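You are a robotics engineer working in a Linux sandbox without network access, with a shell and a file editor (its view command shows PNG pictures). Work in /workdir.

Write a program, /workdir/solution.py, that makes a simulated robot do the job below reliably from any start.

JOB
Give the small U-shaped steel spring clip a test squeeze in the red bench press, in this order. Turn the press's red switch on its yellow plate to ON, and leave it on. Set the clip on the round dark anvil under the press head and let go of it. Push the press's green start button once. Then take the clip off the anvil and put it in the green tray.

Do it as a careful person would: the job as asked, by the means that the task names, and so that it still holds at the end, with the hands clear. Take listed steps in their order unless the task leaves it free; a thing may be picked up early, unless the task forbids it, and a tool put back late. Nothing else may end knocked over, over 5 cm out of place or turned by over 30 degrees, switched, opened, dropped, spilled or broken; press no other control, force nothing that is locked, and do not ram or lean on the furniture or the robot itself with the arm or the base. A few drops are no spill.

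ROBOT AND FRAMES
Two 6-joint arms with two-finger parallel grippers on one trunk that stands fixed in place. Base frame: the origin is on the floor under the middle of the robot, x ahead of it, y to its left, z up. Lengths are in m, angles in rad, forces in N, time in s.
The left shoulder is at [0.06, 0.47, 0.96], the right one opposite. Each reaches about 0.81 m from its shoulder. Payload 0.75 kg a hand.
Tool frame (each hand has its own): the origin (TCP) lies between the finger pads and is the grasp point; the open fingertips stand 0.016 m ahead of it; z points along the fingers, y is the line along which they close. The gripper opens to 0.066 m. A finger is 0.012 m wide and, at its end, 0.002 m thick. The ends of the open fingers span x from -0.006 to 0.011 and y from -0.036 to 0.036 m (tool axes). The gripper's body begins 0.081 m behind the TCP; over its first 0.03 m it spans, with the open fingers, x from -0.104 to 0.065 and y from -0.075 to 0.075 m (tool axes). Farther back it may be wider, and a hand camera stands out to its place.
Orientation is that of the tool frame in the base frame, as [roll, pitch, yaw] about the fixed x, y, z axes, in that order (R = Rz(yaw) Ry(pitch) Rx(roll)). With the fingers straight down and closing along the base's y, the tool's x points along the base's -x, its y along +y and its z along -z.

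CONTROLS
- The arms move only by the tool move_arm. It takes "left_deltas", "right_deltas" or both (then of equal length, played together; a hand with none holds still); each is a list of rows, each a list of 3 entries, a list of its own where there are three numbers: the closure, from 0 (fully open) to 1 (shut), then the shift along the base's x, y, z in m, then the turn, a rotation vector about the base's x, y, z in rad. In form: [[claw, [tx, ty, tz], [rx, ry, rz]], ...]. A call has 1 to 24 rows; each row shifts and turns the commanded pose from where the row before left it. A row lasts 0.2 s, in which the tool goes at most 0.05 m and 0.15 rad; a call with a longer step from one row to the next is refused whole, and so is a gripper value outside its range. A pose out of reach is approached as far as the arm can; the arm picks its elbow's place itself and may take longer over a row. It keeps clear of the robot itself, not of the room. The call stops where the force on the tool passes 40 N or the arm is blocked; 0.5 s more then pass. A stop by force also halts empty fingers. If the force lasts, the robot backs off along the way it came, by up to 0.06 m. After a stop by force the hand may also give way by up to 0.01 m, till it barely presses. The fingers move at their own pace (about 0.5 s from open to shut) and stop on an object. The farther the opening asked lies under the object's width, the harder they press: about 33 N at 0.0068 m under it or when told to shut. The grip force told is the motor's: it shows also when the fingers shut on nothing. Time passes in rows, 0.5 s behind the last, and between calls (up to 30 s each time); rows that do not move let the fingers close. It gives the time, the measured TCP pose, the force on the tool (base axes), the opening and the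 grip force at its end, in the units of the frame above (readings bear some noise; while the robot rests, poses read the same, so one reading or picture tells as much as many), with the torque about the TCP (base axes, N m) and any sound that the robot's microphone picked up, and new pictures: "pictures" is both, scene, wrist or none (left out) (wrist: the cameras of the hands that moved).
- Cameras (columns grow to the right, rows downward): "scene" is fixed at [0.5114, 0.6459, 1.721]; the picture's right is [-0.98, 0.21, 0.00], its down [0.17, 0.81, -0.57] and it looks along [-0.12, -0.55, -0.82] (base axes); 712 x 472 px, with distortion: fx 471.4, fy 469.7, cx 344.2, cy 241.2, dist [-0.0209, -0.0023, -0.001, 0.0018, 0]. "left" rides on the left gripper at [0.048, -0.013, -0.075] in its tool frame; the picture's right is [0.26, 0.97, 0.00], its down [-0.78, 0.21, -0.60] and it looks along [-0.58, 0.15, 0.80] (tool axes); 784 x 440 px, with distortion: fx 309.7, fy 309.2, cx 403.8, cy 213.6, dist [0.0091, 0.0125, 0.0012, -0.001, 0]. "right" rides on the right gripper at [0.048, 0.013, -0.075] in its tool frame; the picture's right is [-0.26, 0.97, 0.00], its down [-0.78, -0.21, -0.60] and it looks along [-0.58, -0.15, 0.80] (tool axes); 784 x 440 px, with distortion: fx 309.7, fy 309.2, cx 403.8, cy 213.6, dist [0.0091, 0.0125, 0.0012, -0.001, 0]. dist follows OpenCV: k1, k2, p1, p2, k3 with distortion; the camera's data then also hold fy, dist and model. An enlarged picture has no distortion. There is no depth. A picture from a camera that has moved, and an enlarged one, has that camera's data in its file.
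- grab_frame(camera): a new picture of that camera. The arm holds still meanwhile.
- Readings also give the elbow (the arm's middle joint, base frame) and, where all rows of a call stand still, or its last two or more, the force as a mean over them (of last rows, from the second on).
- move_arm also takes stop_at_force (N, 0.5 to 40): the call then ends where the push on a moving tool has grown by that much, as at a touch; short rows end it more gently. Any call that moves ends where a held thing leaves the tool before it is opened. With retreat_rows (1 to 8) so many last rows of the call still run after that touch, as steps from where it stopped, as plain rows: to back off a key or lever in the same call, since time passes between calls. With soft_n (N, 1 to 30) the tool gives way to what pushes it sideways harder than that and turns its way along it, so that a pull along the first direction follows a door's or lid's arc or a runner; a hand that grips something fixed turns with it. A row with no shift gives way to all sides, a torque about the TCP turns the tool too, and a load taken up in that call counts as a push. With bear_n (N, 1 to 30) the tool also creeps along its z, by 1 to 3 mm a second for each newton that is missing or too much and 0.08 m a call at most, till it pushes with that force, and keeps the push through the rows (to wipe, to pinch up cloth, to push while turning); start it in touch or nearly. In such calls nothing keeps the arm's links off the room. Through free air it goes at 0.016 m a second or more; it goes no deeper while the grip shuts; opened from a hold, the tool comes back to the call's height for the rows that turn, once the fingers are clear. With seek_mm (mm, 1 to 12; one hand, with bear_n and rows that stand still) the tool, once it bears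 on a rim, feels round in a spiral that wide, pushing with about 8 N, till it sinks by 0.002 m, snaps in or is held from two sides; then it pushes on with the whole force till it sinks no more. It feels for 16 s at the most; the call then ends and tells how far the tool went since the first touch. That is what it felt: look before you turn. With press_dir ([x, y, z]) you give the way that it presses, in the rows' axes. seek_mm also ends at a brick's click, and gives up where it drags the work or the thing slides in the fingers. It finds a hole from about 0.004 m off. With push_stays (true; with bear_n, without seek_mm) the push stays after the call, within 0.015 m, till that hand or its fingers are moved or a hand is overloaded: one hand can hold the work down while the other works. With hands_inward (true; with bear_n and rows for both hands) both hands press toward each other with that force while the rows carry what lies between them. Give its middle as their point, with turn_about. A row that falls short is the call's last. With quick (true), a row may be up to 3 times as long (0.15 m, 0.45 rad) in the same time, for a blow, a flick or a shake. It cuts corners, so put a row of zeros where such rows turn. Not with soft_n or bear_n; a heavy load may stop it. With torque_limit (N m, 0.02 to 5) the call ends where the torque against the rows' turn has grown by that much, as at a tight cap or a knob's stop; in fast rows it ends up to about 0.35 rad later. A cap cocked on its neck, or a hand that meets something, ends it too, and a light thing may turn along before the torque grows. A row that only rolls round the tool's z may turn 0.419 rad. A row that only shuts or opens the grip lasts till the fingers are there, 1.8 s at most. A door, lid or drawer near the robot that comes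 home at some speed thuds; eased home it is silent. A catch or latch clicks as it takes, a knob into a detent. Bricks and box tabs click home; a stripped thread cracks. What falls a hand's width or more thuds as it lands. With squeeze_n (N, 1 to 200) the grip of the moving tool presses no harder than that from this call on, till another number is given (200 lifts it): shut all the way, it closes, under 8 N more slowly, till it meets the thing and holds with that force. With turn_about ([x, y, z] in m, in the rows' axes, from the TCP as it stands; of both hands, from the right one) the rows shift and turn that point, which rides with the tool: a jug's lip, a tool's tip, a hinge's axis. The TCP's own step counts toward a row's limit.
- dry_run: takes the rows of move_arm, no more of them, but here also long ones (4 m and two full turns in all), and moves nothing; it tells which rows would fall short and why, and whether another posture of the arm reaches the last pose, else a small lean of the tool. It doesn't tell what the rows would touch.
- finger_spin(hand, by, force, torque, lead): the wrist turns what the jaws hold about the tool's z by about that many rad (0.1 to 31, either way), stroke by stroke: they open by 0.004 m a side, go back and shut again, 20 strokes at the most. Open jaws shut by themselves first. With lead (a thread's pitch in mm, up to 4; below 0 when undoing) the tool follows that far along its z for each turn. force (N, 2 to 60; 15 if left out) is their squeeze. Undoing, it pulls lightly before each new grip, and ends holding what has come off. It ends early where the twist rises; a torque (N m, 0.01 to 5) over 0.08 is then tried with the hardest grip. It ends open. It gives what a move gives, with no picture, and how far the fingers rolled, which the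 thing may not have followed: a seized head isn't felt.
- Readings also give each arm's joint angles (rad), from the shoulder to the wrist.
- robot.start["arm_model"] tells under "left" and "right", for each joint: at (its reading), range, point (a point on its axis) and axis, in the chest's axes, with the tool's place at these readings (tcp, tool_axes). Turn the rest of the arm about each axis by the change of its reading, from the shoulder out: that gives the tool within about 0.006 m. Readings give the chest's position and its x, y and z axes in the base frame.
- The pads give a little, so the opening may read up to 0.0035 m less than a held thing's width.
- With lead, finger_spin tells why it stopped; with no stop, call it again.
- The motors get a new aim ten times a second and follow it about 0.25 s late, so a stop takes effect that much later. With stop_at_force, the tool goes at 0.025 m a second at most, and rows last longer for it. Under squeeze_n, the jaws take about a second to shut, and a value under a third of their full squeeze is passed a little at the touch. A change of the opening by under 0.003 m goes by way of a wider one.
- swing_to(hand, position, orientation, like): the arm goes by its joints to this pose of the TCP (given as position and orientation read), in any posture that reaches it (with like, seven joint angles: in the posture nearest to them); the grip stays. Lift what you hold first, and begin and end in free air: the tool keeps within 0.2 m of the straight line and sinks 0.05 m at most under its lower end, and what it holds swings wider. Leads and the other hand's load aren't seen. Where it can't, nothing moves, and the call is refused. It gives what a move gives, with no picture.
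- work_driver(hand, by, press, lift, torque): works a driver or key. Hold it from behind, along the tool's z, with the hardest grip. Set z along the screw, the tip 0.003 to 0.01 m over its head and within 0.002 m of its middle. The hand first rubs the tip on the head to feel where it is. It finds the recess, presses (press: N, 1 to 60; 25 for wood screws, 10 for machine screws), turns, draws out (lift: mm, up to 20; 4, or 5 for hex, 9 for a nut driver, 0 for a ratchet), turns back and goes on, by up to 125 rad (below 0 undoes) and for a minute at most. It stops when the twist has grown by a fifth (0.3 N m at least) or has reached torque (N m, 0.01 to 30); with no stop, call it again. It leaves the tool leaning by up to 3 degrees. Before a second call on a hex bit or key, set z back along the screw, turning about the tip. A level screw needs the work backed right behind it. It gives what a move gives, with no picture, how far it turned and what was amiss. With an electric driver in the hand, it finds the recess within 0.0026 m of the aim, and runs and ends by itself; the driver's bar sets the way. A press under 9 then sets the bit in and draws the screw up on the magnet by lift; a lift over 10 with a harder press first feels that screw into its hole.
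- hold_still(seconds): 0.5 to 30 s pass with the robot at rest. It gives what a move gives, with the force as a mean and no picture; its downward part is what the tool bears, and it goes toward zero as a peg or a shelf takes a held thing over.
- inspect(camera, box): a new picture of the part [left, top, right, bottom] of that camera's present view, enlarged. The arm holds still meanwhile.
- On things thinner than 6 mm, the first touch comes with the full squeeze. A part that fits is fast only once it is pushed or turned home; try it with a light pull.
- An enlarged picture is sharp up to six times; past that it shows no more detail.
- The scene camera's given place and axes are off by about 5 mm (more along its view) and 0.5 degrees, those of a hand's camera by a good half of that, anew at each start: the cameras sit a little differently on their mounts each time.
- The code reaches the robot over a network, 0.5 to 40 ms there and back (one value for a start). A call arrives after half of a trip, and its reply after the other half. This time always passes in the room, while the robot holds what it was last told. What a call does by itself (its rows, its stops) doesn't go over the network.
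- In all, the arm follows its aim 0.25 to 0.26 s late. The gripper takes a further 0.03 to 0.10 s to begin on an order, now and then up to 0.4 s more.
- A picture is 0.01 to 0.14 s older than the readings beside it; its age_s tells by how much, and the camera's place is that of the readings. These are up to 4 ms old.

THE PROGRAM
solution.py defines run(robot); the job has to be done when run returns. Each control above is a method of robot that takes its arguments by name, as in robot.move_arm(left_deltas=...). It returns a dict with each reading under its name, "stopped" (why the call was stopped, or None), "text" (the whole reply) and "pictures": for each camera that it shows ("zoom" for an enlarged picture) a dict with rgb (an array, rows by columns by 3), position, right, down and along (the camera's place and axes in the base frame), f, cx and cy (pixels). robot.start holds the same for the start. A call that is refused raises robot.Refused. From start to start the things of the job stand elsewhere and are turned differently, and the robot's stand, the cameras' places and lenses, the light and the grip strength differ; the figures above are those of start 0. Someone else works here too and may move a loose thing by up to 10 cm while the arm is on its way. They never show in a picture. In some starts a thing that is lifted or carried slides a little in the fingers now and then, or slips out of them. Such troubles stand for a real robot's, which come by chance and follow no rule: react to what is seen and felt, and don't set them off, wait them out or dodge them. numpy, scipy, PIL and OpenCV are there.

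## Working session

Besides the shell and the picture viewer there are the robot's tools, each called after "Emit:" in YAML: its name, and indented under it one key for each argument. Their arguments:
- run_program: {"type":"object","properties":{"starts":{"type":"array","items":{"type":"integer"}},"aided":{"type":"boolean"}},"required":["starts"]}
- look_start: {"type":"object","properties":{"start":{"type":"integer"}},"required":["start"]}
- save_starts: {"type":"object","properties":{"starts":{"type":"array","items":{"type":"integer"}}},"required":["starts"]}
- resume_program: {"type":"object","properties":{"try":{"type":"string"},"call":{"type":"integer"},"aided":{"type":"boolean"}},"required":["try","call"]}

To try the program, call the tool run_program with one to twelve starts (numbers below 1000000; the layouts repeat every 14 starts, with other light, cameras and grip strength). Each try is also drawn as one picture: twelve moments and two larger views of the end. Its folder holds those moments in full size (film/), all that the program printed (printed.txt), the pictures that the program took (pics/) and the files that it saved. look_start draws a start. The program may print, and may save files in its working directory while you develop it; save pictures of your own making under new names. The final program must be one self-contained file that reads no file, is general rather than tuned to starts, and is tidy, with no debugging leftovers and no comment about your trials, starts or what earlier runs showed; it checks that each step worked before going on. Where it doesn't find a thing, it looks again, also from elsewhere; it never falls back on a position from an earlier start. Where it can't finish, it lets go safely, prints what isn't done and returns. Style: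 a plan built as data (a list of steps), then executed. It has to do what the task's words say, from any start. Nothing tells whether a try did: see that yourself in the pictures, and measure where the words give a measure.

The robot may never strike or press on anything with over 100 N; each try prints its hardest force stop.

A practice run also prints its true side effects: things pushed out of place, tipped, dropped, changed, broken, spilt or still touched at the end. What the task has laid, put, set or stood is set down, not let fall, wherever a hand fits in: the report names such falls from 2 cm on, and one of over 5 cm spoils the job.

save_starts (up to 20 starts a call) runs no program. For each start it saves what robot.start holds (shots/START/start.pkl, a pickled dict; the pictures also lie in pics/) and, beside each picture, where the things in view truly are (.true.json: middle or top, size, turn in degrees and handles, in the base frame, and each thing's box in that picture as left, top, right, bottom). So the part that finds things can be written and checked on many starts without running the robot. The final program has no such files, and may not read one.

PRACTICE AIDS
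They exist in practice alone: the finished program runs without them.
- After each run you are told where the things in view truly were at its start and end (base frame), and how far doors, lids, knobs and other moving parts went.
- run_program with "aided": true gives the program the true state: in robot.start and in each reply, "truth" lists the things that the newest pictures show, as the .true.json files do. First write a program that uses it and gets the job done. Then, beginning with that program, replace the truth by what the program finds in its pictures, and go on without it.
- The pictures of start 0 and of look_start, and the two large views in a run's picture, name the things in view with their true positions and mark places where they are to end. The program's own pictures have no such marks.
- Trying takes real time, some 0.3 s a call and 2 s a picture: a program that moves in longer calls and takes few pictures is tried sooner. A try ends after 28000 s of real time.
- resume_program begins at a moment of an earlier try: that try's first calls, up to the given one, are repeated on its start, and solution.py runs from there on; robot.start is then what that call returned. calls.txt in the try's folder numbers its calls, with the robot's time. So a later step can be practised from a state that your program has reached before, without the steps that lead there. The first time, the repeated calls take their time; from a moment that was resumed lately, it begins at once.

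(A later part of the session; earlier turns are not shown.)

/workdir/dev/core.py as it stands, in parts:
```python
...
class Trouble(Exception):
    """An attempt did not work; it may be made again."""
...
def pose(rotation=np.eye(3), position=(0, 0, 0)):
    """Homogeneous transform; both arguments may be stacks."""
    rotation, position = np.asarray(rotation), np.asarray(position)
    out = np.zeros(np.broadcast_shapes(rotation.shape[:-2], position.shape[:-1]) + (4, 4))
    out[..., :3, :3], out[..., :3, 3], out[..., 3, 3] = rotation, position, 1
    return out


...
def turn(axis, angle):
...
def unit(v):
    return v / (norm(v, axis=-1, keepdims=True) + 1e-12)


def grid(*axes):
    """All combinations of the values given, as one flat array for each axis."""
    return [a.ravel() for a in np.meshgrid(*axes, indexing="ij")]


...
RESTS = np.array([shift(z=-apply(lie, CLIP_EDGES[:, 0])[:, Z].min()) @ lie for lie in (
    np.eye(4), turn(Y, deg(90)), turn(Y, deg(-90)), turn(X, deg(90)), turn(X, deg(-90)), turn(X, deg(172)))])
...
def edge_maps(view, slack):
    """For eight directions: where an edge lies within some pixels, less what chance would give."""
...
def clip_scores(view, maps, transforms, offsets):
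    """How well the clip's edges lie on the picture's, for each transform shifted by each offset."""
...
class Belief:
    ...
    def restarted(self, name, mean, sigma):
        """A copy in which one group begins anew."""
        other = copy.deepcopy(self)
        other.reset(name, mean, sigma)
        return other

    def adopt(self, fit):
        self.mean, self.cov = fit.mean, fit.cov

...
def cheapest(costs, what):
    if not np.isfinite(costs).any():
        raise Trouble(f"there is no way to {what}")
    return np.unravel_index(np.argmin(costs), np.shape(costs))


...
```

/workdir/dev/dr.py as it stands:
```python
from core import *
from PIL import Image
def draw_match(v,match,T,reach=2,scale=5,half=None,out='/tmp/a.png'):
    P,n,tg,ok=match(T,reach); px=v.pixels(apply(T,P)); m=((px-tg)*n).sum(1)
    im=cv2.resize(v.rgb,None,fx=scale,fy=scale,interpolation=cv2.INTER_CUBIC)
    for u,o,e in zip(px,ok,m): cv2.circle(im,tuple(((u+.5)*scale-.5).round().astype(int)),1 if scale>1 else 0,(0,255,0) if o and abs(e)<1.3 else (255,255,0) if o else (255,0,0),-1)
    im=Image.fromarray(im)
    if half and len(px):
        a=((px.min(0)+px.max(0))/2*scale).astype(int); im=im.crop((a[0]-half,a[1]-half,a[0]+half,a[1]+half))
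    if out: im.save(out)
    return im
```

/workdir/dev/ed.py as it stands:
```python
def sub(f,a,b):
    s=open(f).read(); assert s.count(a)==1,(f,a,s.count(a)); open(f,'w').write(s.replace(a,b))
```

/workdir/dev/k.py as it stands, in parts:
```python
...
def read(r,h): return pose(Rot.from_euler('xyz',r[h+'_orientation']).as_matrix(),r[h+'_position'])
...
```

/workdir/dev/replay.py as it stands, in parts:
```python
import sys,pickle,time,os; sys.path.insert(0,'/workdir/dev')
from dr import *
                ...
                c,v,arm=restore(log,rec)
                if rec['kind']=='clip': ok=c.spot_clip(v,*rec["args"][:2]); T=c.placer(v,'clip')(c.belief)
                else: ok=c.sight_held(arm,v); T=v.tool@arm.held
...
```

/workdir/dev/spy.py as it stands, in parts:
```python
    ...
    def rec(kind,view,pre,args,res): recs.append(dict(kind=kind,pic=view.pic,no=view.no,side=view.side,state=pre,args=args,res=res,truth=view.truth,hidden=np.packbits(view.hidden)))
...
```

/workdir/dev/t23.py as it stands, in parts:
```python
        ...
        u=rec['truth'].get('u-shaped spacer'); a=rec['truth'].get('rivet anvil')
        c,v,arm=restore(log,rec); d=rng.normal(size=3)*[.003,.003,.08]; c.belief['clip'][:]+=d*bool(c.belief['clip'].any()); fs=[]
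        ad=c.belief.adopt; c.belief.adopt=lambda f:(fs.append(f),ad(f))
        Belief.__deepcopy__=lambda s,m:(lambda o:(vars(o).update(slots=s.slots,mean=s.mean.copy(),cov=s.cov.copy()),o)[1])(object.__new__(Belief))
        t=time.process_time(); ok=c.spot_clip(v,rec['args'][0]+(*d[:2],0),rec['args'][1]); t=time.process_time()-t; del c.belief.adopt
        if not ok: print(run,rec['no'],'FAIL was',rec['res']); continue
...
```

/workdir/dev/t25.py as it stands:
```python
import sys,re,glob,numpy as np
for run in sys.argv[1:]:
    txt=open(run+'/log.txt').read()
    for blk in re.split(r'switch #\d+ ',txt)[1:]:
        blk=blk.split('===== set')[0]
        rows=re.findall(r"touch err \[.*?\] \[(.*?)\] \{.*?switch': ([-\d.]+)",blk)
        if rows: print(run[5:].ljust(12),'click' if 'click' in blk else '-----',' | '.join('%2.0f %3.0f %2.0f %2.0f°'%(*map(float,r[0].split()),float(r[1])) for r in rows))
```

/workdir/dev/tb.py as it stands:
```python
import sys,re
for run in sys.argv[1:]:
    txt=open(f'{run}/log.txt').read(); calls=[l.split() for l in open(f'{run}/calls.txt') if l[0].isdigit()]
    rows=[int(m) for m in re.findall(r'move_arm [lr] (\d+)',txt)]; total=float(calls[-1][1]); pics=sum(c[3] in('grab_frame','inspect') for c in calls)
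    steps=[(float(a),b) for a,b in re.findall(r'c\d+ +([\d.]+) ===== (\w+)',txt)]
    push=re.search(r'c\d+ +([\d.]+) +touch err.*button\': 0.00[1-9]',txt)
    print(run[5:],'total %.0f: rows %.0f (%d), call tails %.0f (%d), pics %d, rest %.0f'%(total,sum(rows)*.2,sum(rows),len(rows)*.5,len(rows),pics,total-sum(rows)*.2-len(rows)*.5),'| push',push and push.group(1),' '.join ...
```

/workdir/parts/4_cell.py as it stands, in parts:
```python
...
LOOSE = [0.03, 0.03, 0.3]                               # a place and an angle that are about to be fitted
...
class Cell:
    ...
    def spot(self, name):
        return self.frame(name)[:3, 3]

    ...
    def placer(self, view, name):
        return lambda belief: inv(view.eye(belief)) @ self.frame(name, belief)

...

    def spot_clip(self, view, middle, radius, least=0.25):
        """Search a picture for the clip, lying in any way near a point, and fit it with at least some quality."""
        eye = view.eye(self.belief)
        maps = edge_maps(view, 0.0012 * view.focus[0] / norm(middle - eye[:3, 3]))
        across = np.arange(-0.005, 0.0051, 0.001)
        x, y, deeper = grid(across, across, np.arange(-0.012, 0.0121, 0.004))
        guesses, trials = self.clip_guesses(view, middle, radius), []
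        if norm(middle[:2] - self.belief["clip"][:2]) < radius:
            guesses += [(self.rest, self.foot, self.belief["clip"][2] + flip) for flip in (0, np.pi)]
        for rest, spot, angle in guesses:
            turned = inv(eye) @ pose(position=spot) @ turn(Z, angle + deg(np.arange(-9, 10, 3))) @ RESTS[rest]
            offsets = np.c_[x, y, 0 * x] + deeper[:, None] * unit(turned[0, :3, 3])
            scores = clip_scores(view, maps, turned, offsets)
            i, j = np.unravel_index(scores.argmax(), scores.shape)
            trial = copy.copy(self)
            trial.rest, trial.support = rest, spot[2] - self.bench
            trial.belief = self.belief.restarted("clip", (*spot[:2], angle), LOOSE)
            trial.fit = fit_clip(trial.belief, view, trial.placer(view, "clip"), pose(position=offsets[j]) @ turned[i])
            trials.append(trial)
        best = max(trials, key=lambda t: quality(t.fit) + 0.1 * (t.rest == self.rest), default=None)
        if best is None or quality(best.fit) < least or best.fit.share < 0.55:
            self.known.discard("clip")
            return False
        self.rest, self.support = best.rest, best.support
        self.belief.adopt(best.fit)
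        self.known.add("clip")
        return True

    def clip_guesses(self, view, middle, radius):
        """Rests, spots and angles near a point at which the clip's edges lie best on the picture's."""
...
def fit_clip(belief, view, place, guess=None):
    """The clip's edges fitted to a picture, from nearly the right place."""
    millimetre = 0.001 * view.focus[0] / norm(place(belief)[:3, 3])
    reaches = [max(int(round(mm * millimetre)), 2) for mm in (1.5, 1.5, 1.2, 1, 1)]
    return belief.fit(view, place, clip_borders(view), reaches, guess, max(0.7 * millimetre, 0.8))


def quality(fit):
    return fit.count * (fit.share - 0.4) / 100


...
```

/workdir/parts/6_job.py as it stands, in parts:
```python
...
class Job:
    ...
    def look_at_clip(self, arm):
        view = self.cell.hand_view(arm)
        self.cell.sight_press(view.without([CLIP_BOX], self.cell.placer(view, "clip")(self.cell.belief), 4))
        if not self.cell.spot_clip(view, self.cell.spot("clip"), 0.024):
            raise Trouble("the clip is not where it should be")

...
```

```bash
cd /workdir && python3 dev/tb.py runs/020*; python3 dev/t25.py runs/020*; for s in 35; do sed -n '1,/===== push/p' runs/020_start$s/log.txt | grep -E "travel|PLAN|==|held|clip #|PRINT|press #" | cut -c1-160 | head -70; done
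```

```text
020_start34 total 231: rows 136 (678), call tails 40 (79), pics 37, rest 56 | push 97.1 turn@10 set@40 push@77 wait@100 put@107 clear@224
020_start35 total 286: rows 154 (768), call tails 54 (108), pics 51, rest 79 | push 193.9 turn@8 set@38 set@64 set@83 set@86 set@102 push@184 wait@197 put@204 clear@281
020_start36 total 207: rows 105 (526), call tails 43 (86), pics 39, rest 58 | push 115.9 turn@7 set@34 push@103 wait@119 put@126 clear@202
020_start37 total 276: rows 141 (703), call tails 54 (107), pics 51, rest 81 | push 181.7 turn@7 set@38 set@115 set@136 push@170 wait@185 put@192 clear@270
020_start38 total 266: rows 146 (731), call tails 52 (105), pics 49, rest 67 | push 169.4 turn@8 set@41 set@71 push@159 wait@172 put@179 clear@256
020_start39 total 223: rows 120 (600), call tails 44 (87), pics 39, rest 59 | push 131.9 turn@7 set@38 push@120 wait@135 put@142 clear@217
020_start34  click  1   0 -0  0° |  1  -3  4  0° |  2  -1  1 35° |  2  -0  1 60° |  0  -2  0 90°
020_start35  click  1  -0 -0  0° |  2  -2 -1 15° |  3  -2 -2 37° |  4  -4 -1 55° |  4  -6 -3 75° |  3  -7 -5 90°
020_start36  click  1  -1  2  0° |  2  -4  7  1° |  2  -2  4 37° |  2  -2  5 60° | -0  -3  2 90°
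020_start37  click  1  -1 -3  0° |  1  -4 -2  1° |  2  -5 -5 22° |  3  -6 -7 46° |  4  -8 -8 62° |  4  -8 -6 90°
020_start38  click  0   1  1  0° |  1  -2  1  8° |  1  -3  1 25° |  1  -3  0 50° |  1  -5 -2 67° |  1  -6 -4 77° |  0  -8 -8 90°
020_start39  click  1  -1 -1  0° |  2  -3 -0  3° |  3  -4 -2 24° |  4  -4 -4 49° |  4  -7 -6 64° |  4  -8 -7 76° |  3 -10 -8 90°
   0 c0     0.0 ===== find the press, the tray and the clip
   4 c1     0.0 find press #1 True [ 516.3 -231.1    0.1] t1.5
   4 c1     0.0 travel left (0.24,0.47,1.17) h0 d90 q[  0 -29  96   0 113   0]
   9 c2     4.8 travel right (0.24,-0.47,1.17) h0 d90 q[  0 -29  96   0 113   0]
  15 c5     8.1 find press #2 True [ 516.2 -230.9    0. ] t0.5
  15 c5     8.1 == locate_clip
  21 c7     8.1 clip #4 None True q 0.77 0.80 191 rest 0 err [-0.4  3.9  0. ] yaw 0.5 (true [ 51. 164. -79.] 70.0 tilt 0) t1.9
  24 c8     8.1 clip #5 None True q 0.81 0.83 189 rest 0 err [-0.5  3.8  0. ] yaw 0.5 (true [ 51. 164. -79.] 70.0 tilt 0) t1.1
  24 c8     8.1 ===== turn the switch to ON
  25 c8     8.1 travel right (0.30,-0.28,1.09) h15 d60 q[ 49 -26 114 -18  68  37]
  31 c10   15.0 press #6 True ['0.96/413'] moved [  2.6 -18.7  -2.5] [ 2.8  3.9 -2.4] dq [-2.5 -0.6  0.1  4.5  1.2  0.8] lens [-1.7 -2.6 -4. ] t0.6
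  31 c10   15.0 travel right (0.33,-0.11,0.97) h-11 d45 q[ 72  15 101 -49  67 -76]
  41 c14   23.6 press #7 True ['0.97/113'] moved [-2.7  3.1  1.7] [0.5 0.  0.3] dq [-2.  -0.6 -0.2  4.6  1.3  1. ] lens [-1.8 -2.6 -4.1] t0.1
  60 c26   37.6 press #8 True ['0.91/197'] moved [0.2 0.2 0.4] [-0.   0.1  0. ] dq [-2.  -0.6 -0.2  4.7  1.3  0.8] lens [-1.8 -2.6 -4.2] t0.2
  60 c26   37.6 ===== set the clip on the anvil
  62 c27   37.6 PLAN left w18 (0.54,-0.05,0.89) h-20 d35 q[ 55  53  53 -53  36  69] -> (0.47,0.00,0.89) h-90 d35 q[ 36  42  76  67  46 -96] tot 7.8 t0.7
  62 c27   37.6 == pick
  62 c27   37.6 travel right (0.24,-0.47,1.17) h0 d90 q[  0 -29  96   0 113   0]
  69 c29   45.6 travel left (0.32,-0.09,1.06) h-45 d50 q[ 70  29  57 -18  58  29]
  79 c32   52.0 press #10 True ['0.85/400'] moved [-10.6  -9.5  13. ] [-2.5 -2.3 -0.9] dq [ 1.5 -0.5 -0.4 -2.  -2.   1.2] lens [-0.7  1.8 -9.3] t0.5
  79 c32   52.0 travel left (0.48,-0.03,0.94) h-20 d35 q[ 59  40  70 -57  38  76]
  85 c35   55.9 press #11 True ['0.99/137'] moved [-3.6 -1.2 -2.5] [ 0.1  0.3 -0.7] dq [ 1.6 -0.5  0.3 -2.  -2.8  1.1] lens [-0.7  1.8 -9.3] t0.1
  86 c35   55.9 clip #11 left True q 0.34 0.71 110 rest 0 err [3.4 0.9 0. ] yaw -0.2 (true [ 51. 164. -79.] 70.0 tilt 0) t0.9
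  91 c37   59.3 press #12 True ['0.81/129'] moved [-0.2  0.2 -1.1] [ 0.1  0.1 -0. ] dq [ 1.6 -0.5  0.4 -1.9 -2.9  1.1] lens [-0.7  1.8 -9.3] t0.1
  92 c37   59.3 clip #12 left True q 0.36 0.87 77 rest 0 err [4.6 4.4 0. ] yaw 10.6 (true [ 51. 164. -79.] 70.0 tilt 0) t1.2
  92 c37   59.3 PRINT Trouble, trying to set the clip on the anvil: the clip lies otherwise than was thought.
  92 c37   59.3 == recover
  96 c38   63.6 ===== set the clip on the anvil
  98 c39   63.6 PLAN right w18 (0.55,-0.05,0.89) h-10 d55 q[ 49  54  42 -32  68  68] -> (0.39,0.02,0.89) h90 d55 q[ 48  35  77  33  45 -61] tot 9.2 t0.8
  98 c39   63.6 == pick
  98 c39   63.6 travel left (0.24,0.47,1.17) h0 d90 q[  0 -29  96   0 113   0]
 105 c40   69.7 travel right (0.51,-0.05,0.95) h-10 d55 q[ 53  46  46 -32  74  69]
 117 c45   79.0 press #14 True ['0.99/125'] moved [-1.  -0.3 -1.7] [-0.3  0.1 -0.4] dq [-2.3 -0.5 -0.   4.5  1.5  1.3] lens [-1.8 -2.6 -4.2] t0.1
 118 c45   79.0 clip #14 right True q 0.50 0.88 105 rest 0 err [0.9 1.3 0. ] yaw 0.2 (true [ 51. 164. -79.] 70.0 tilt 0) t1.4
 118 c45   79.0 PRINT Trouble, trying to set the clip on the anvil: the clip lies otherwise than was thought.
 118 c45   79.0 == recover
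 122 c46   83.3 ===== set the clip on the anvil
 124 c47   83.3 PLAN right w18 (0.54,-0.05,0.89) h-21 d35 q[ 55  58  45 -57  72  93] -> (0.40,0.07,0.89) h105 d35 q[ 45  49  63  61  54 -92] tot 8.3 t0.7
 124 c47   83.3 == pick
 124 c47   83.3 travel right (0.49,-0.03,0.94) h-21 d35 q[ 61  51  48 -56  78  93]
 129 c49   86.1 press #16 True ['0.88/191'] moved [-2.4  1.6  0.5] [ 0.  -0.1  0.1] dq [-1.9 -0.6 -0.1  4.4  1.8  1.5] lens [-1.8 -2.6 -4.1] t0.1
 130 c49   86.1 clip #16 right True q 0.39 0.78 104 rest 0 err [ 1.5 -2.7  0. ] yaw -7.8 (true [ 51. 164. -79.] 70.0 tilt 0) t1.3
 130 c49   86.1 PRINT Trouble, trying to set the clip on the anvil: the clip lies otherwise than was thought.
 130 c49   86.1 == recover
 130 c49   86.1 ===== set the clip on the anvil
 133 c50   86.1 PLAN left w18 (0.54,-0.05,0.89) h-29 d45 q[ 52  57  41 -24  42  35] -> (0.47,-0.00,0.89) h-90 d45 q[ 39  43  68  48  48 -77] tot 7.8 t0.4
 133 c50   86.1 == pick
 133 c50   86.1 travel right (0.24,-0.47,1.17) h0 d90 q[  0 -29  96   0 113   0]
 141 c53   95.0 travel left (0.50,-0.03,0.95) h-29 d45 q[ 54  41  61 -28  40  40]
 150 c56  101.6 press #18 True ['0.99/115'] moved [ 0.5  0.9 -1.3] [0.1 0.1 0.1] dq [ 1.6 -0.5  0.5 -1.9 -2.9  1. ] lens [-0.7  1.8 -9.3] t0.1
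 151 c56  101.6 clip #18 left False q 0.24 0.66 92 rest 0  t1.3
 151 c56  101.6 PRINT Trouble, trying to set the clip on the anvil: the clip is not where it should be.
 151 c56  101.6 == recover
 151 c56  101.6 ===== set the clip on the anvil
 154 c57  101.6 == locate_clip
 161 c59  101.6 clip #21 None True q 0.55 0.75 157 rest 0 err [-2.7  3.1  0. ] yaw 1.6 (true [ 51. 164. -79.] 70.0 tilt 0) t4.2
 165 c60  101.6 clip #22 None True q 0.65 0.82 155 rest 0 err [-2.9  3.1  0. ] yaw 1.7 (true [ 51. 164. -79.] 70.0 tilt 0) t1.1
 166 c60  101.6 PLAN left w18 (0.54,-0.05,0.89) h-19 d45 q[ 54  59  37 -32  49  48] -> (0.47,-0.00,0.89) h-90 d45 q[ 39  43  68  48  48 -78] tot 8.4 t0.7
 166 c60  101.6 == pick
 166 c60  101.6 travel left (0.49,-0.03,0.95) h-19 d45 q[ 57  44  56 -35  48  54]
 171 c62  108.5 press #23 True ['0.99/112'] moved [ 0.2 -0.2  1.3] [-0.2 -0.1  0. ] dq [ 1.6 -0.6  0.5 -2.  -2.9  1.2] lens [-0.7  1.8 -9.3] t0.2
 172 c62  108.5 clip #23 left True q 0.44 0.75 127 rest 0 err [-0.5  1.6  0. ] yaw 0.1 (true [ 51. 164. -79.] 70.0 tilt 0) t1.4
 177 c64  112.0 press #24 True ['0.88/123'] moved [ 0.   0.2 -0.6] [0. 0. 0.] dq [ 1.6 -0.6  0.5 -1.9 -2.9  1. ] lens [-0.7  1.8 -9.3] t0.1
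 179 c64  112.0 clip #24 left True q 0.33 0.80 84 rest 0 err [-0.2  1.4  0. ] yaw 0.9 (true [ 51. 164. -79.] 70.0 tilt 0) t1.1
 189 c68  121.6 == put
 189 c68  121.6 travel left (0.47,0.05,0.95) h-90 d45 q[ 34  33  75  47  54 -78]
 206 c72  131.4 held #25 True q 0.26 0.94 49 slid [-1.2  0.1 -3.4] [-0.  -8.7  0. ] t1.2
 206 c72  131.4 press #25 True ['0.92/76'] moved [ 0.1  0.7 -5. ] [ 0.8 -0.1 -0.2] dq [ 1.7 -0.3  0.7 -2.7 -3.1  1.2] lens [-0.7  1.8 -9.3] t0.1
 213 c74  134.7 held #26 True q 0.26 0.96 47 slid [ 0.8 -0.   0. ] [ 0.  1. -0.] t1.0
 213 c74  134.7 press #26 False ['1.00/13'] moved [0. 0. 0.] [0. 0. 0.] dq [ 1.7 -0.3  0.7 -2.7 -3.1  1.2] lens [-0.7  1.8 -9.3] t0.1
```

```bash
cd /workdir && for s in 37 38; do echo; sed -n '/===== set/,/===== push/p' runs/020_start$s/log.txt | grep -E "PLAN|==|held|clip #|PRINT|heard|stopped" | cut -c1-170 | head -60; done
```

```text
  66 c26   38.5 ===== set the clip on the anvil
  68 c27   38.5 PLAN left w44 (0.45,0.09,0.90) h-49 d85 q[44 40 61  0 74 -5] -> (0.39,0.08,0.90) h15 d85 q[52 33 74 -5 72 68] tot 4.7 t0.3
  68 c27   38.5 == pick
  91 c34   55.2 clip #11 left True q 0.61 0.79 155 rest 0 err [0.1 1.8 0. ] yaw -0.4 (true [-52. 204. -79.] 132.0 tilt 0) t1.2
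 101 c38   60.3 clip #12 left True q 0.73 0.84 167 rest 0 err [-1.   1.8  0. ] yaw -0.3 (true [-52. 204. -79.] 132.0 tilt 0) t3.4
 112 c43   69.5 == put
 122 c45   74.3 held #13 True q 0.72 0.95 130 slid [-0.8  0.1  6.7] [-0.   1.8 -0. ] t0.9
 128 c47   76.8 held #14 True q 0.60 0.87 128 slid [-0.  -0.   0.1] [-0.   0.2 -0. ] t0.5
 140 c52   83.8 clip #15 left True q 0.49 0.72 151 rest 0 err [0.3 1.4 0. ] yaw -1.1 (true [-120.  198.  -79.] -165.0 tilt 0) t1.0
 143 c53   83.8 PLAN right w44 (0.38,0.08,0.90) h14 d25 q[ 74  47  71 -79  53 108] -> (0.50,-0.12,1.00) h0 d25 q[ 53  22  95 -80  48 105] tot 1.4 t0.4
 143 c53   83.8 == pick
 159 c58   96.8 clip #17 right True q 0.79 0.82 186 rest 0 err [0.4 0.8 0. ] yaw 0.2 (true [-120.  198.  -79.] -165.0 tilt 0) t1.2
 167 c60  100.2 clip #18 right True q 0.85 0.87 181 rest 0 err [0.6 0.5 0. ] yaw -0.3 (true [-120.  198.  -79.] -165.0 tilt 0) t2.3
 176 c63  108.8 == put
 181 c64  112.2      move_arm r 8 claw 1.00 w 0.2 F [-0.6 -3.8 -1.8] {'stopped': 'stopped in row 8 (right hand): the held thing left the tool; the commanded pose is now t
 181 c64  112.2 PRINT Trouble, trying to set the clip on the anvil: the right arm was stopped in row 8 (right hand): the held thing left the tool; the commanded pose is n
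 181 c64  112.2 == recover
 184 c66  114.9 ===== set the clip on the anvil
 186 c67  114.9 == locate_clip
 191 c69  114.9 clip #21 None True q 0.65 0.87 139 rest 0 err [-0.1  2.9  0. ] yaw 0.0 (true [-123.  137.  -79.] 169.0 tilt 0) t2.4
 195 c70  114.9 clip #22 None True q 0.72 0.92 138 rest 0 err [-0.1  2.8  0. ] yaw 0.0 (true [-123.  137.  -79.] 169.0 tilt 0) t1.0
 196 c70  114.9 PLAN right w44 (0.38,0.02,0.89) h-11 d25 q[ 75  51  64 -68  76 111] -> (0.50,-0.12,0.99) h0 d25 q[ 53  22  95 -80  48 105] tot 1.6 t0.3
 196 c70  114.9 == pick
 204 c73  121.6 clip #23 right True q 0.83 0.84 188 rest 0 err [ 1.3 -0.1  0. ] yaw 0.2 (true [-123.  137.  -79.] 169.0 tilt 0) t1.1
 211 c75  125.0 clip #24 right True q 0.70 0.78 183 rest 0 err [1.4 0.  0. ] yaw -0.5 (true [-123.  137.  -79.] 169.0 tilt 0) t2.7
 222 c78  133.5      move_arm r 12 claw 1.00 w 0.2 F [-0.6  2.6  2.2] {'stopped': 'stopped in row 12 (right hand): the held thing left the tool; the commanded pose is now
 222 c78  133.5 PRINT Trouble, trying to set the clip on the anvil: the right arm was stopped in row 12 (right hand): the held thing left the tool; the commanded pose is 
 222 c78  133.5 == recover
 224 c80  135.8 ===== set the clip on the anvil
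 226 c81  135.8 == locate_clip
 231 c83  135.8 clip #27 None True q 0.46 0.88 97 rest 0 err [-0.2  3.1  0. ] yaw 0.2 (true [-153.  153.  -79.] 168.0 tilt 0) t2.0
 235 c84  135.8 clip #28 None True q 0.48 0.90 97 rest 0 err [-0.2  2.9  0. ] yaw 0.1 (true [-153.  153.  -79.] 168.0 tilt 0) t0.9
 235 c84  135.8 PLAN right w44 (0.35,0.04,0.89) h-12 d25 q[ 79  53  59 -67  81 110] -> (0.50,-0.12,0.99) h0 d25 q[ 53  22  95 -80  47 105] tot 2.5 t0.4
 235 c84  135.8 == pick
 243 c87  141.7 clip #29 right True q 0.71 0.79 184 rest 0 err [ 1.3 -0.3  0. ] yaw 0.5 (true [-153.  153.  -79.] 168.0 tilt 0) t1.3
 256 c89  145.2 clip #30 right True q 0.73 0.80 181 rest 0 err [0.9 0.  0. ] yaw -0.4 (true [-153.  153.  -79.] 168.0 tilt 0) t5.7
 268 c92  154.5 == put
 278 c95  159.7 held #31 True q 0.83 0.97 147 slid [ 4.3 -0.2  0.8] [ 0.  -4.8 -0. ] t0.5
 284 c97  162.6 held #32 True q 0.82 0.96 146 slid [-0.  -0.1  0.1] [ 0. -0. -0.] t0.5
 297 c102 170.3 clip #33 right True q 0.68 0.78 176 rest 0 err [2.4 0.4 0. ] yaw -1.4 (true [ 2.  1. 21.] -179.0 tilt 0) t1.6
 300 c103 170.3 ===== push the start button

  72 c33   41.0 ===== set the clip on the anvil
  77 c34   41.0 PLAN left w44 (0.38,0.18,0.90) h-69 d75 q[ 39  14 106  10  48 -36] -> (0.39,0.04,0.90) h0 d75 q[ 57  36  68 -14  68  61] tot 4.9 t2.1
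  77 c34   41.0 == pick
 100 c41   58.4 clip #15 left True q 0.56 0.73 170 rest 0 err [-2.   2.1  0. ] yaw 0.4 (true [-130.  399.  -79.] -69.0 tilt 0) t1.5
 107 c43   61.6 clip #16 left True q 0.84 0.89 174 rest 0 err [-2.1  3.2  0. ] yaw 0.9 (true [-130.  399.  -79.] -69.0 tilt 0) t1.2
 116 c46   69.1 PRINT Trouble, trying to set the clip on the anvil: the clip has slipped.
 116 c46   69.1 == recover
 117 c47   70.0      move_arm l 2 claw 1.00 w 0.0 F [ 5.  -4.2  4.2] {'stopped': 'stopped in row 2 (left hand): the held thing left the tool; the commanded pose is now th
 117 c47   70.0 PRINT Trouble, trying to set the clip on the anvil: the left arm was stopped in row 2 (left hand): the held thing left the tool; the commanded pose is now
 117 c47   70.0 == recover
 118 c48   71.3 ===== set the clip on the anvil
 120 c49   71.3 == locate_clip
 124 c51   71.3 clip #19 None True q 0.80 0.80 201 rest 2 err [0.2 3.6 0. ] yaw 24.1 (true [-137.  450.  -91.] -108.0 tilt 90) t1.4
 127 c52   71.3 clip #20 None True q 0.90 0.85 199 rest 2 err [0.2 3.5 0. ] yaw 24.2 (true [-137.  450.  -91.] -108.0 tilt 90) t1.0
 128 c52   71.3 PLAN left w44 (0.37,0.24,0.87) h-84 d45 q[ 16  10 129  69  44  58] -> (0.38,-0.02,0.89) h-15 d45 q[ 68  35  82 -53  45  86] tot 7.2 t0.7
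 128 c52   71.3 == pick
 141 c56   83.0 clip #21 left True q 0.79 0.81 191 rest 2 err [-4.5  3.2  0. ] yaw 24.9 (true [-137.  450.  -91.] -108.0 tilt 90) t1.3
 147 c58   86.2 clip #22 left True q 0.91 0.86 197 rest 2 err [-4.2  3.6  0. ] yaw 24.8 (true [-137.  450.  -91.] -108.0 tilt 90) t0.9
 158 c63   94.7 == put
 183 c68  108.5 held #23 True q 0.84 0.96 150 slid [0.6 0.2 0.4] [-0.  -0.6 -0. ] t0.5
 190 c70  111.4 held #24 True q 0.86 0.97 151 slid [ 0.1 -0.  -0. ] [ 0.  -0.5 -0. ] t0.8
 202 c75  118.6 clip #25 left True q 0.60 0.71 195 rest 0 err [-0.5  2.   0. ] yaw -0.9 (true [-118.  198.  -79.] 166.0 tilt 0) t1.0
 205 c76  118.6 PLAN right w44 (0.38,-0.02,0.89) h-15 d25 q[ 74  46  74 -68  77 117] -> (0.50,-0.22,0.99) h-0 d25 q[ 44  10 114 -91  39 114] tot 1.6 t0.3
 205 c76  118.6 == pick
 222 c81  132.2 clip #27 right True q 0.86 0.86 189 rest 0 err [ 0.8 -0.5  0. ] yaw 0.3 (true [-118.  198.  -79.] 166.0 tilt 0) t1.5
 231 c83  135.6 clip #28 right True q 0.88 0.87 189 rest 0 err [ 0.6 -0.   0. ] yaw -1.1 (true [-118.  198.  -79.] 166.0 tilt 0) t2.9
 241 c86  143.4 == put
 252 c89  148.9 held #29 True q 0.79 0.95 143 slid [ 0.7 -0.1 -1.4] [ 0.  -1.2 -0. ] t0.7
 258 c91  151.8 held #30 True q 0.78 0.95 142 slid [-0.  -0.  -0.1] [ 0.  -0.8 -0. ] t0.8
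 272 c96  159.2 clip #31 right True q 0.49 0.66 192 rest 0 err [ 3.6 -0.1  0. ] yaw -0.2 (true [ 1.  2. 21.] -179.0 tilt 0) t1.8
 275 c97  159.2 ===== push the start button
```

```bash
cd /workdir && sed -n '/clip #16 left/,/locate_clip/p' runs/020_start38/log.txt | cut -c1-130; for r in runs/01[349]_* runs/015_start2[1-9] runs/015_start3* runs/020*; do python3 - $r <<'E'
import sys,re,numpy as np
t=open(sys.argv[1]+'/log.txt').read(); o=[]
for m in re.finditer(r'slid \[(.*?)\] \[(.*?)\]|PRINT Trouble.*(slipped|left the tool)|== (put)',t):
    if m[3]: o.append('OUT')
    elif m[4]: o.append('|')
    else:
        a=np.array(m[1].split(),float); b=np.array(m[2].split(),float)
        if np.abs(a).max()>2.5 or abs(b[1])>6: o.append('(%.0f,%.0f,%.0f°)'%(a[0],a[2],b[1]))
print(sys.argv[1][5:],' '.join(o))
E
done
```

```text
 107 c43   61.6 clip #16 left True q 0.84 0.89 174 rest 0 err [-2.1  3.2  0. ] yaw 0.9 (true [-130.  399.  -79.] -69.0 tilt 0) t1.
 110 c44   64.8      move_arm l 6 claw 0.00 w 65.9 F [-3.   4.7  4.4] 
 110 c44   64.8   settled [ 0.7 -1.3  0.9] [-0.1 -0.4  0.3]
 111 c45   66.0      move_arm l 2 claw 1.00 w 43.2 F [-2.3  2.4  5. ] 
 116 c46   69.1      move_arm l 12 claw 1.00 w 19.4 F [ 1.1 -1.5 -9.9] 
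 116 c46   69.1 PRINT Trouble, trying to set the clip on the anvil: the clip has slipped.
 116 c46   69.1 == recover
 117 c47   70.0      move_arm l 2 claw 1.00 w 0.0 F [ 5.  -4.2  4.2] {'stopped': 'stopped in row 2 (left hand): the held thing lef
 117 c47   70.0 PRINT Trouble, trying to set the clip on the anvil: the left arm was stopped in row 2 (left hand): the held thing 
 117 c47   70.0 == recover
 118 c48   71.3      move_arm l 2 claw 0.00 w 66.1 F [0.3 1.1 0. ] 
 118 c48   71.3 ===== set the clip on the anvil
 120 c49   71.3 tray [755.  292.6 -54.3] ['0.98/113'] t1.4
 120 c49   71.3 == locate_clip
013_start2 | | (7,4,-2°) | (0,-1,-8°) | (4,4,-6°) | (0,-3,-2°) | | |
013_start3 | (3,4,14°) (3,-1,-18°) | | | | (4,1,-3°) |
013_start4 
013_start5 | | | | (1,-3,-2°) |
013_start6 | | | |
013_start7 | (1,4,9°) (-3,-6,-17°) | | | |
014_start10 | | | | |
014_start11 | (1,4,-1°) | | | (12,12,-1°) |
014_start12 | (-1,3,-4°) | | | |
014_start13 | | (6,7,0°) | | OUT | |
014_start4 | | (2,-15,-1°) | | |
014_start8 | | | | | (1,-3,2°)
014_start9 | | (5,1,-4°) | | |
019_start20 | | | (10,6,-7°) |
019_start21 | | | | | (1,3,-1°)
019_start32 | | | | (2,-1,-8°) |
019_start33 | | | | |
015_start21 | | | | | (3,4,-2°)
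015_start22 | | | | |
015_start23 | | |
015_start24 |
015_start25 | | (4,1,-5°) | | |
015_start26 | | | | |
015_start27 | | |
015_start28 | | (-0,-3,-1°) | | |
015_start29 | | |
015_start30 | | | | (0,6,-2°)
015_start31 OUT | (-1,12,-7°) | | | (1,-4,1°)
020_start34 | | | |
020_start35 | (-1,-3,-9°) | | | |
020_start36 | | (4,1,-6°) | | |
020_start37 | (-1,7,2°) | OUT OUT | (4,1,-5°) | | |
020_start38 OUT OUT | | | | | (-0,-3,-0°)
020_start39 | (3,1,1°) | (6,2,-6°) | | | (1,3,-4°)
```

```bash
cd /workdir && python3 dev/replay.py 020_start35:11,12,16,18
```

```text
11 clip True grain 1.0 [567.  -60.5  68.8]
12 clip True grain 1.0 [568.4 -57.3  79.5]
16 clip True grain 1.0 [564.4 -65.   61.1]
18 clip False grain 1.0 [564.4 -65.   61.1]
```

View /tmp/v.png

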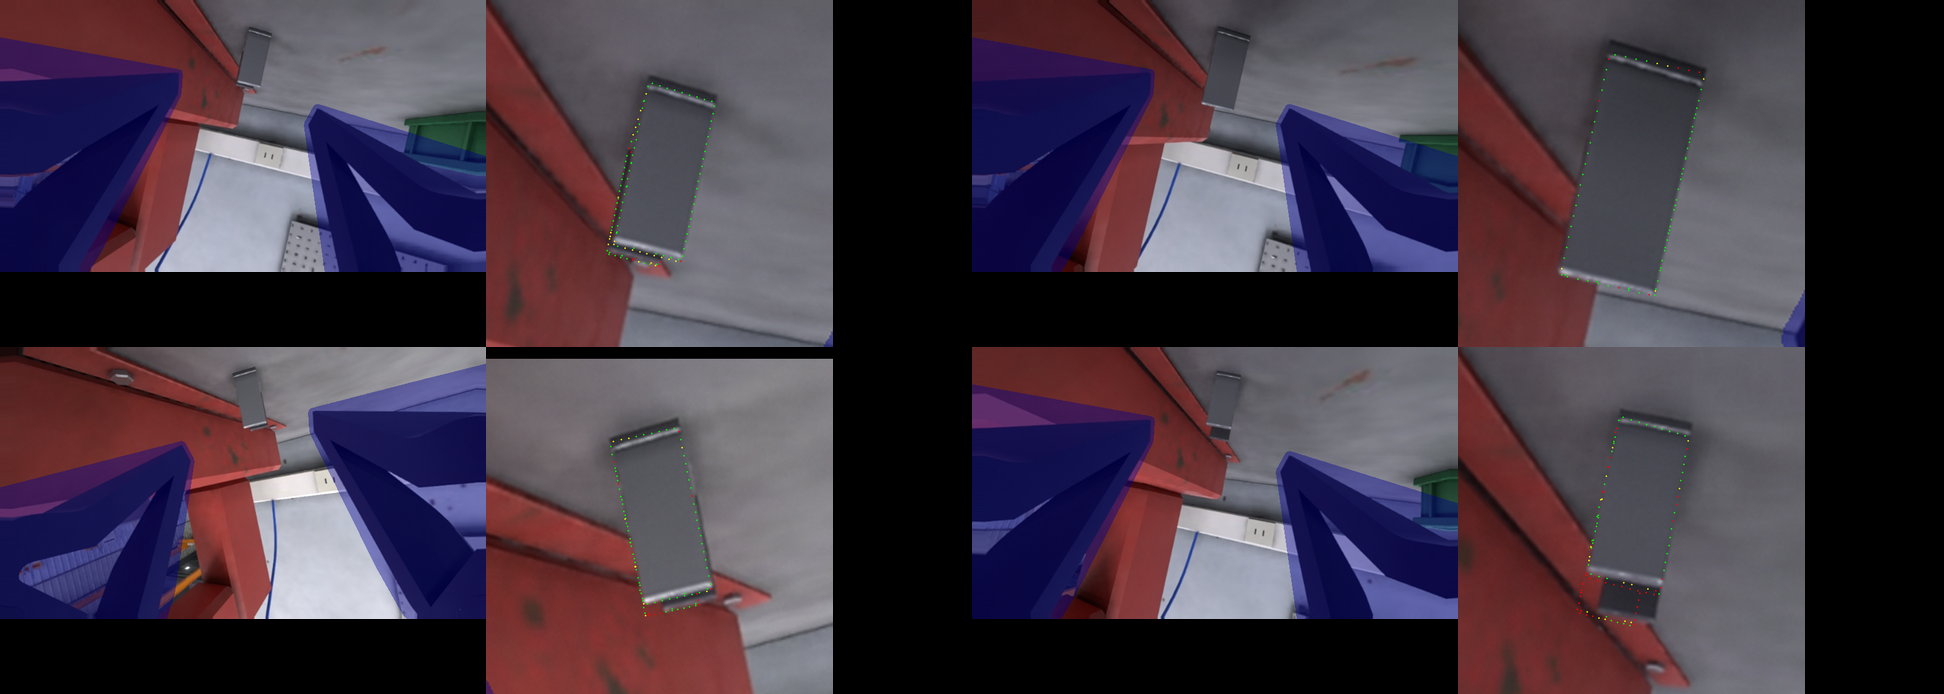

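```bash
cd /workdir && cat > /tmp/e.py <<'E'
import sys; sys.path.insert(0,'/workdir/dev')
from ed import sub
f='parts/4_cell.py'
s=open(f).read()
a=s.index('    def spot_clip('); b=s.index('        if best is None or quality(best.fit) < least')
s=s[:a]+'''    def spot_clip(self, view, middle, radius, least):
        """Search a picture for the clip, lying in any way near a point, and fit it with at least some quality."""
        def fitted(rest, spot, angle, doubt=LOOSE[2]):
            turned = inv(eye) @ pose(position=spot) @ turn(Z, angle + np.linspace(-0.5, 0.5, 7) * doubt) @ RESTS[rest]
            offsets = np.c_[x, y, 0 * x] + deeper[:, None] * unit(turned[0, :3, 3])
            i, j = cheapest(-clip_scores(view, maps, turned, offsets), "fit the clip")
            trial = copy.copy(self)
            trial.rest, trial.support = rest, spot[2] - self.bench
            trial.belief = self.belief.restarted("clip", (*spot[:2], angle), (*LOOSE[:2], doubt))
            trial.fit = fit_clip(trial.belief, view, trial.placer(view, "clip"), pose(position=offsets[j]) @ turned[i])
            trial.belief.adopt(trial.fit)
            return trial

        def merit(trial):
            alike = np.exp(-(np.sin(trial.belief["clip"][2] - yaw) / 0.07) ** 2)
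            return quality(trial.fit) + (expected and trial.rest == self.rest) * (0.1 + 0.12 * alike)
        eye, yaw, expected = view.eye(self.belief), self.belief["clip"][2], radius < 0.03
        maps = edge_maps(view, 0.0012 * view.focus[0] / norm(middle - eye[:3, 3]))
        x, y, deeper = grid(*[np.linspace(-0.005, 0.005, 11)] * 2, np.linspace(-0.012, 0.012, 7))
        guesses = self.clip_guesses(view, middle, radius)
        if expected:
            guesses += [(self.rest, self.foot, yaw + flip, doubt) for flip in (0, np.pi) for doubt in (0.01, LOOSE[2])]
        best = max((fitted(*guess) for guess in guesses), key=merit, default=None)
'''+s[b:]
open(f,'w').write(s)
sub('parts/6_job.py','''self.cell.spot("clip"), 0.024):''','''self.cell.spot("clip"), 0.024, 0.2):''')
sub('dev/replay.py','''*rec["args"][:2])''','''*rec["args"][:2],.2)''')
sub('dev/t23.py','''rec['args'][1]); t=''','''rec['args'][1],.2); t=''')
sub('dev/t23.py','''[.003,.003,.08]''','''[.003,.003,float(os.environ.get('DY',.08))]''')
E
python3 /tmp/e.py && bash dev/build.sh foot.py && python3 dev/replay.py 020_start35:11,12,16,18; (DY=0.02 python3 dev/t23.py 020_start35 019_start21 015_start21 020_start38 020_start37 > /tmp/o1 &  python3 dev/t23.py 020_start35 014_start4 015_start22 015_start31 020_start39 > /tmp/o2; wait); cat /tmp/o1 /tmp/o2
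```

```text
11 clip True grain 1.0 [563.2 -59.5  69. ]
12 clip True grain 1.0 [568.3 -61.4  68.8]
16 clip True grain 1.0 [562.6 -60.4  69.8]
18 clip True grain 1.0 [564.5 -61.4  69. ]
020_start35 43 right 0.65 0.40 0 [-1.   1.6  0. ] 0.1 0
015_start21 14 right 0.59 0.29 0 [-1.3  0.4  0. ] 0.3 0
020_start38 19 None 0.78 0.76 2 [0.2 3.6 0. ] 24.1 90
020_start38 20 None 0.85 0.90 2 [0.2 3.5 0. ] 24.2 90
020_start38 21 left 0.81 0.78 2 [-4.6  3.1  0. ] 24.9 90
020_start38 22 left 0.83 0.85 2 [-4.8  2.6  0. ] 23.6 90
88 [0.81, 0.69, 2.23, 1.67, 1.15]
020_start35 43 right 0.65 0.40 0 [-1.   1.6  0. ] 0.1 0
014_start4 16 right 0.89 0.93 0 [5.6 1.3 0. ] -1.3 0
014_start4 37 left 0.80 0.71 0 [1.3 8.  0. ] -0.5 0
015_start31 15 left 0.78 0.71 0 [-5.6 -0.3  0. ] -0.7 0
015_start31 25 left 0.65 0.49 0 [-0.2 -2.4  0. ] 2.6 0
020_start39 11 left 0.65 0.43 0 [0.1 0.1 0. ] 0.4 0
81 [0.81, 0.67, 2.43, 0.6, 1.13]
```

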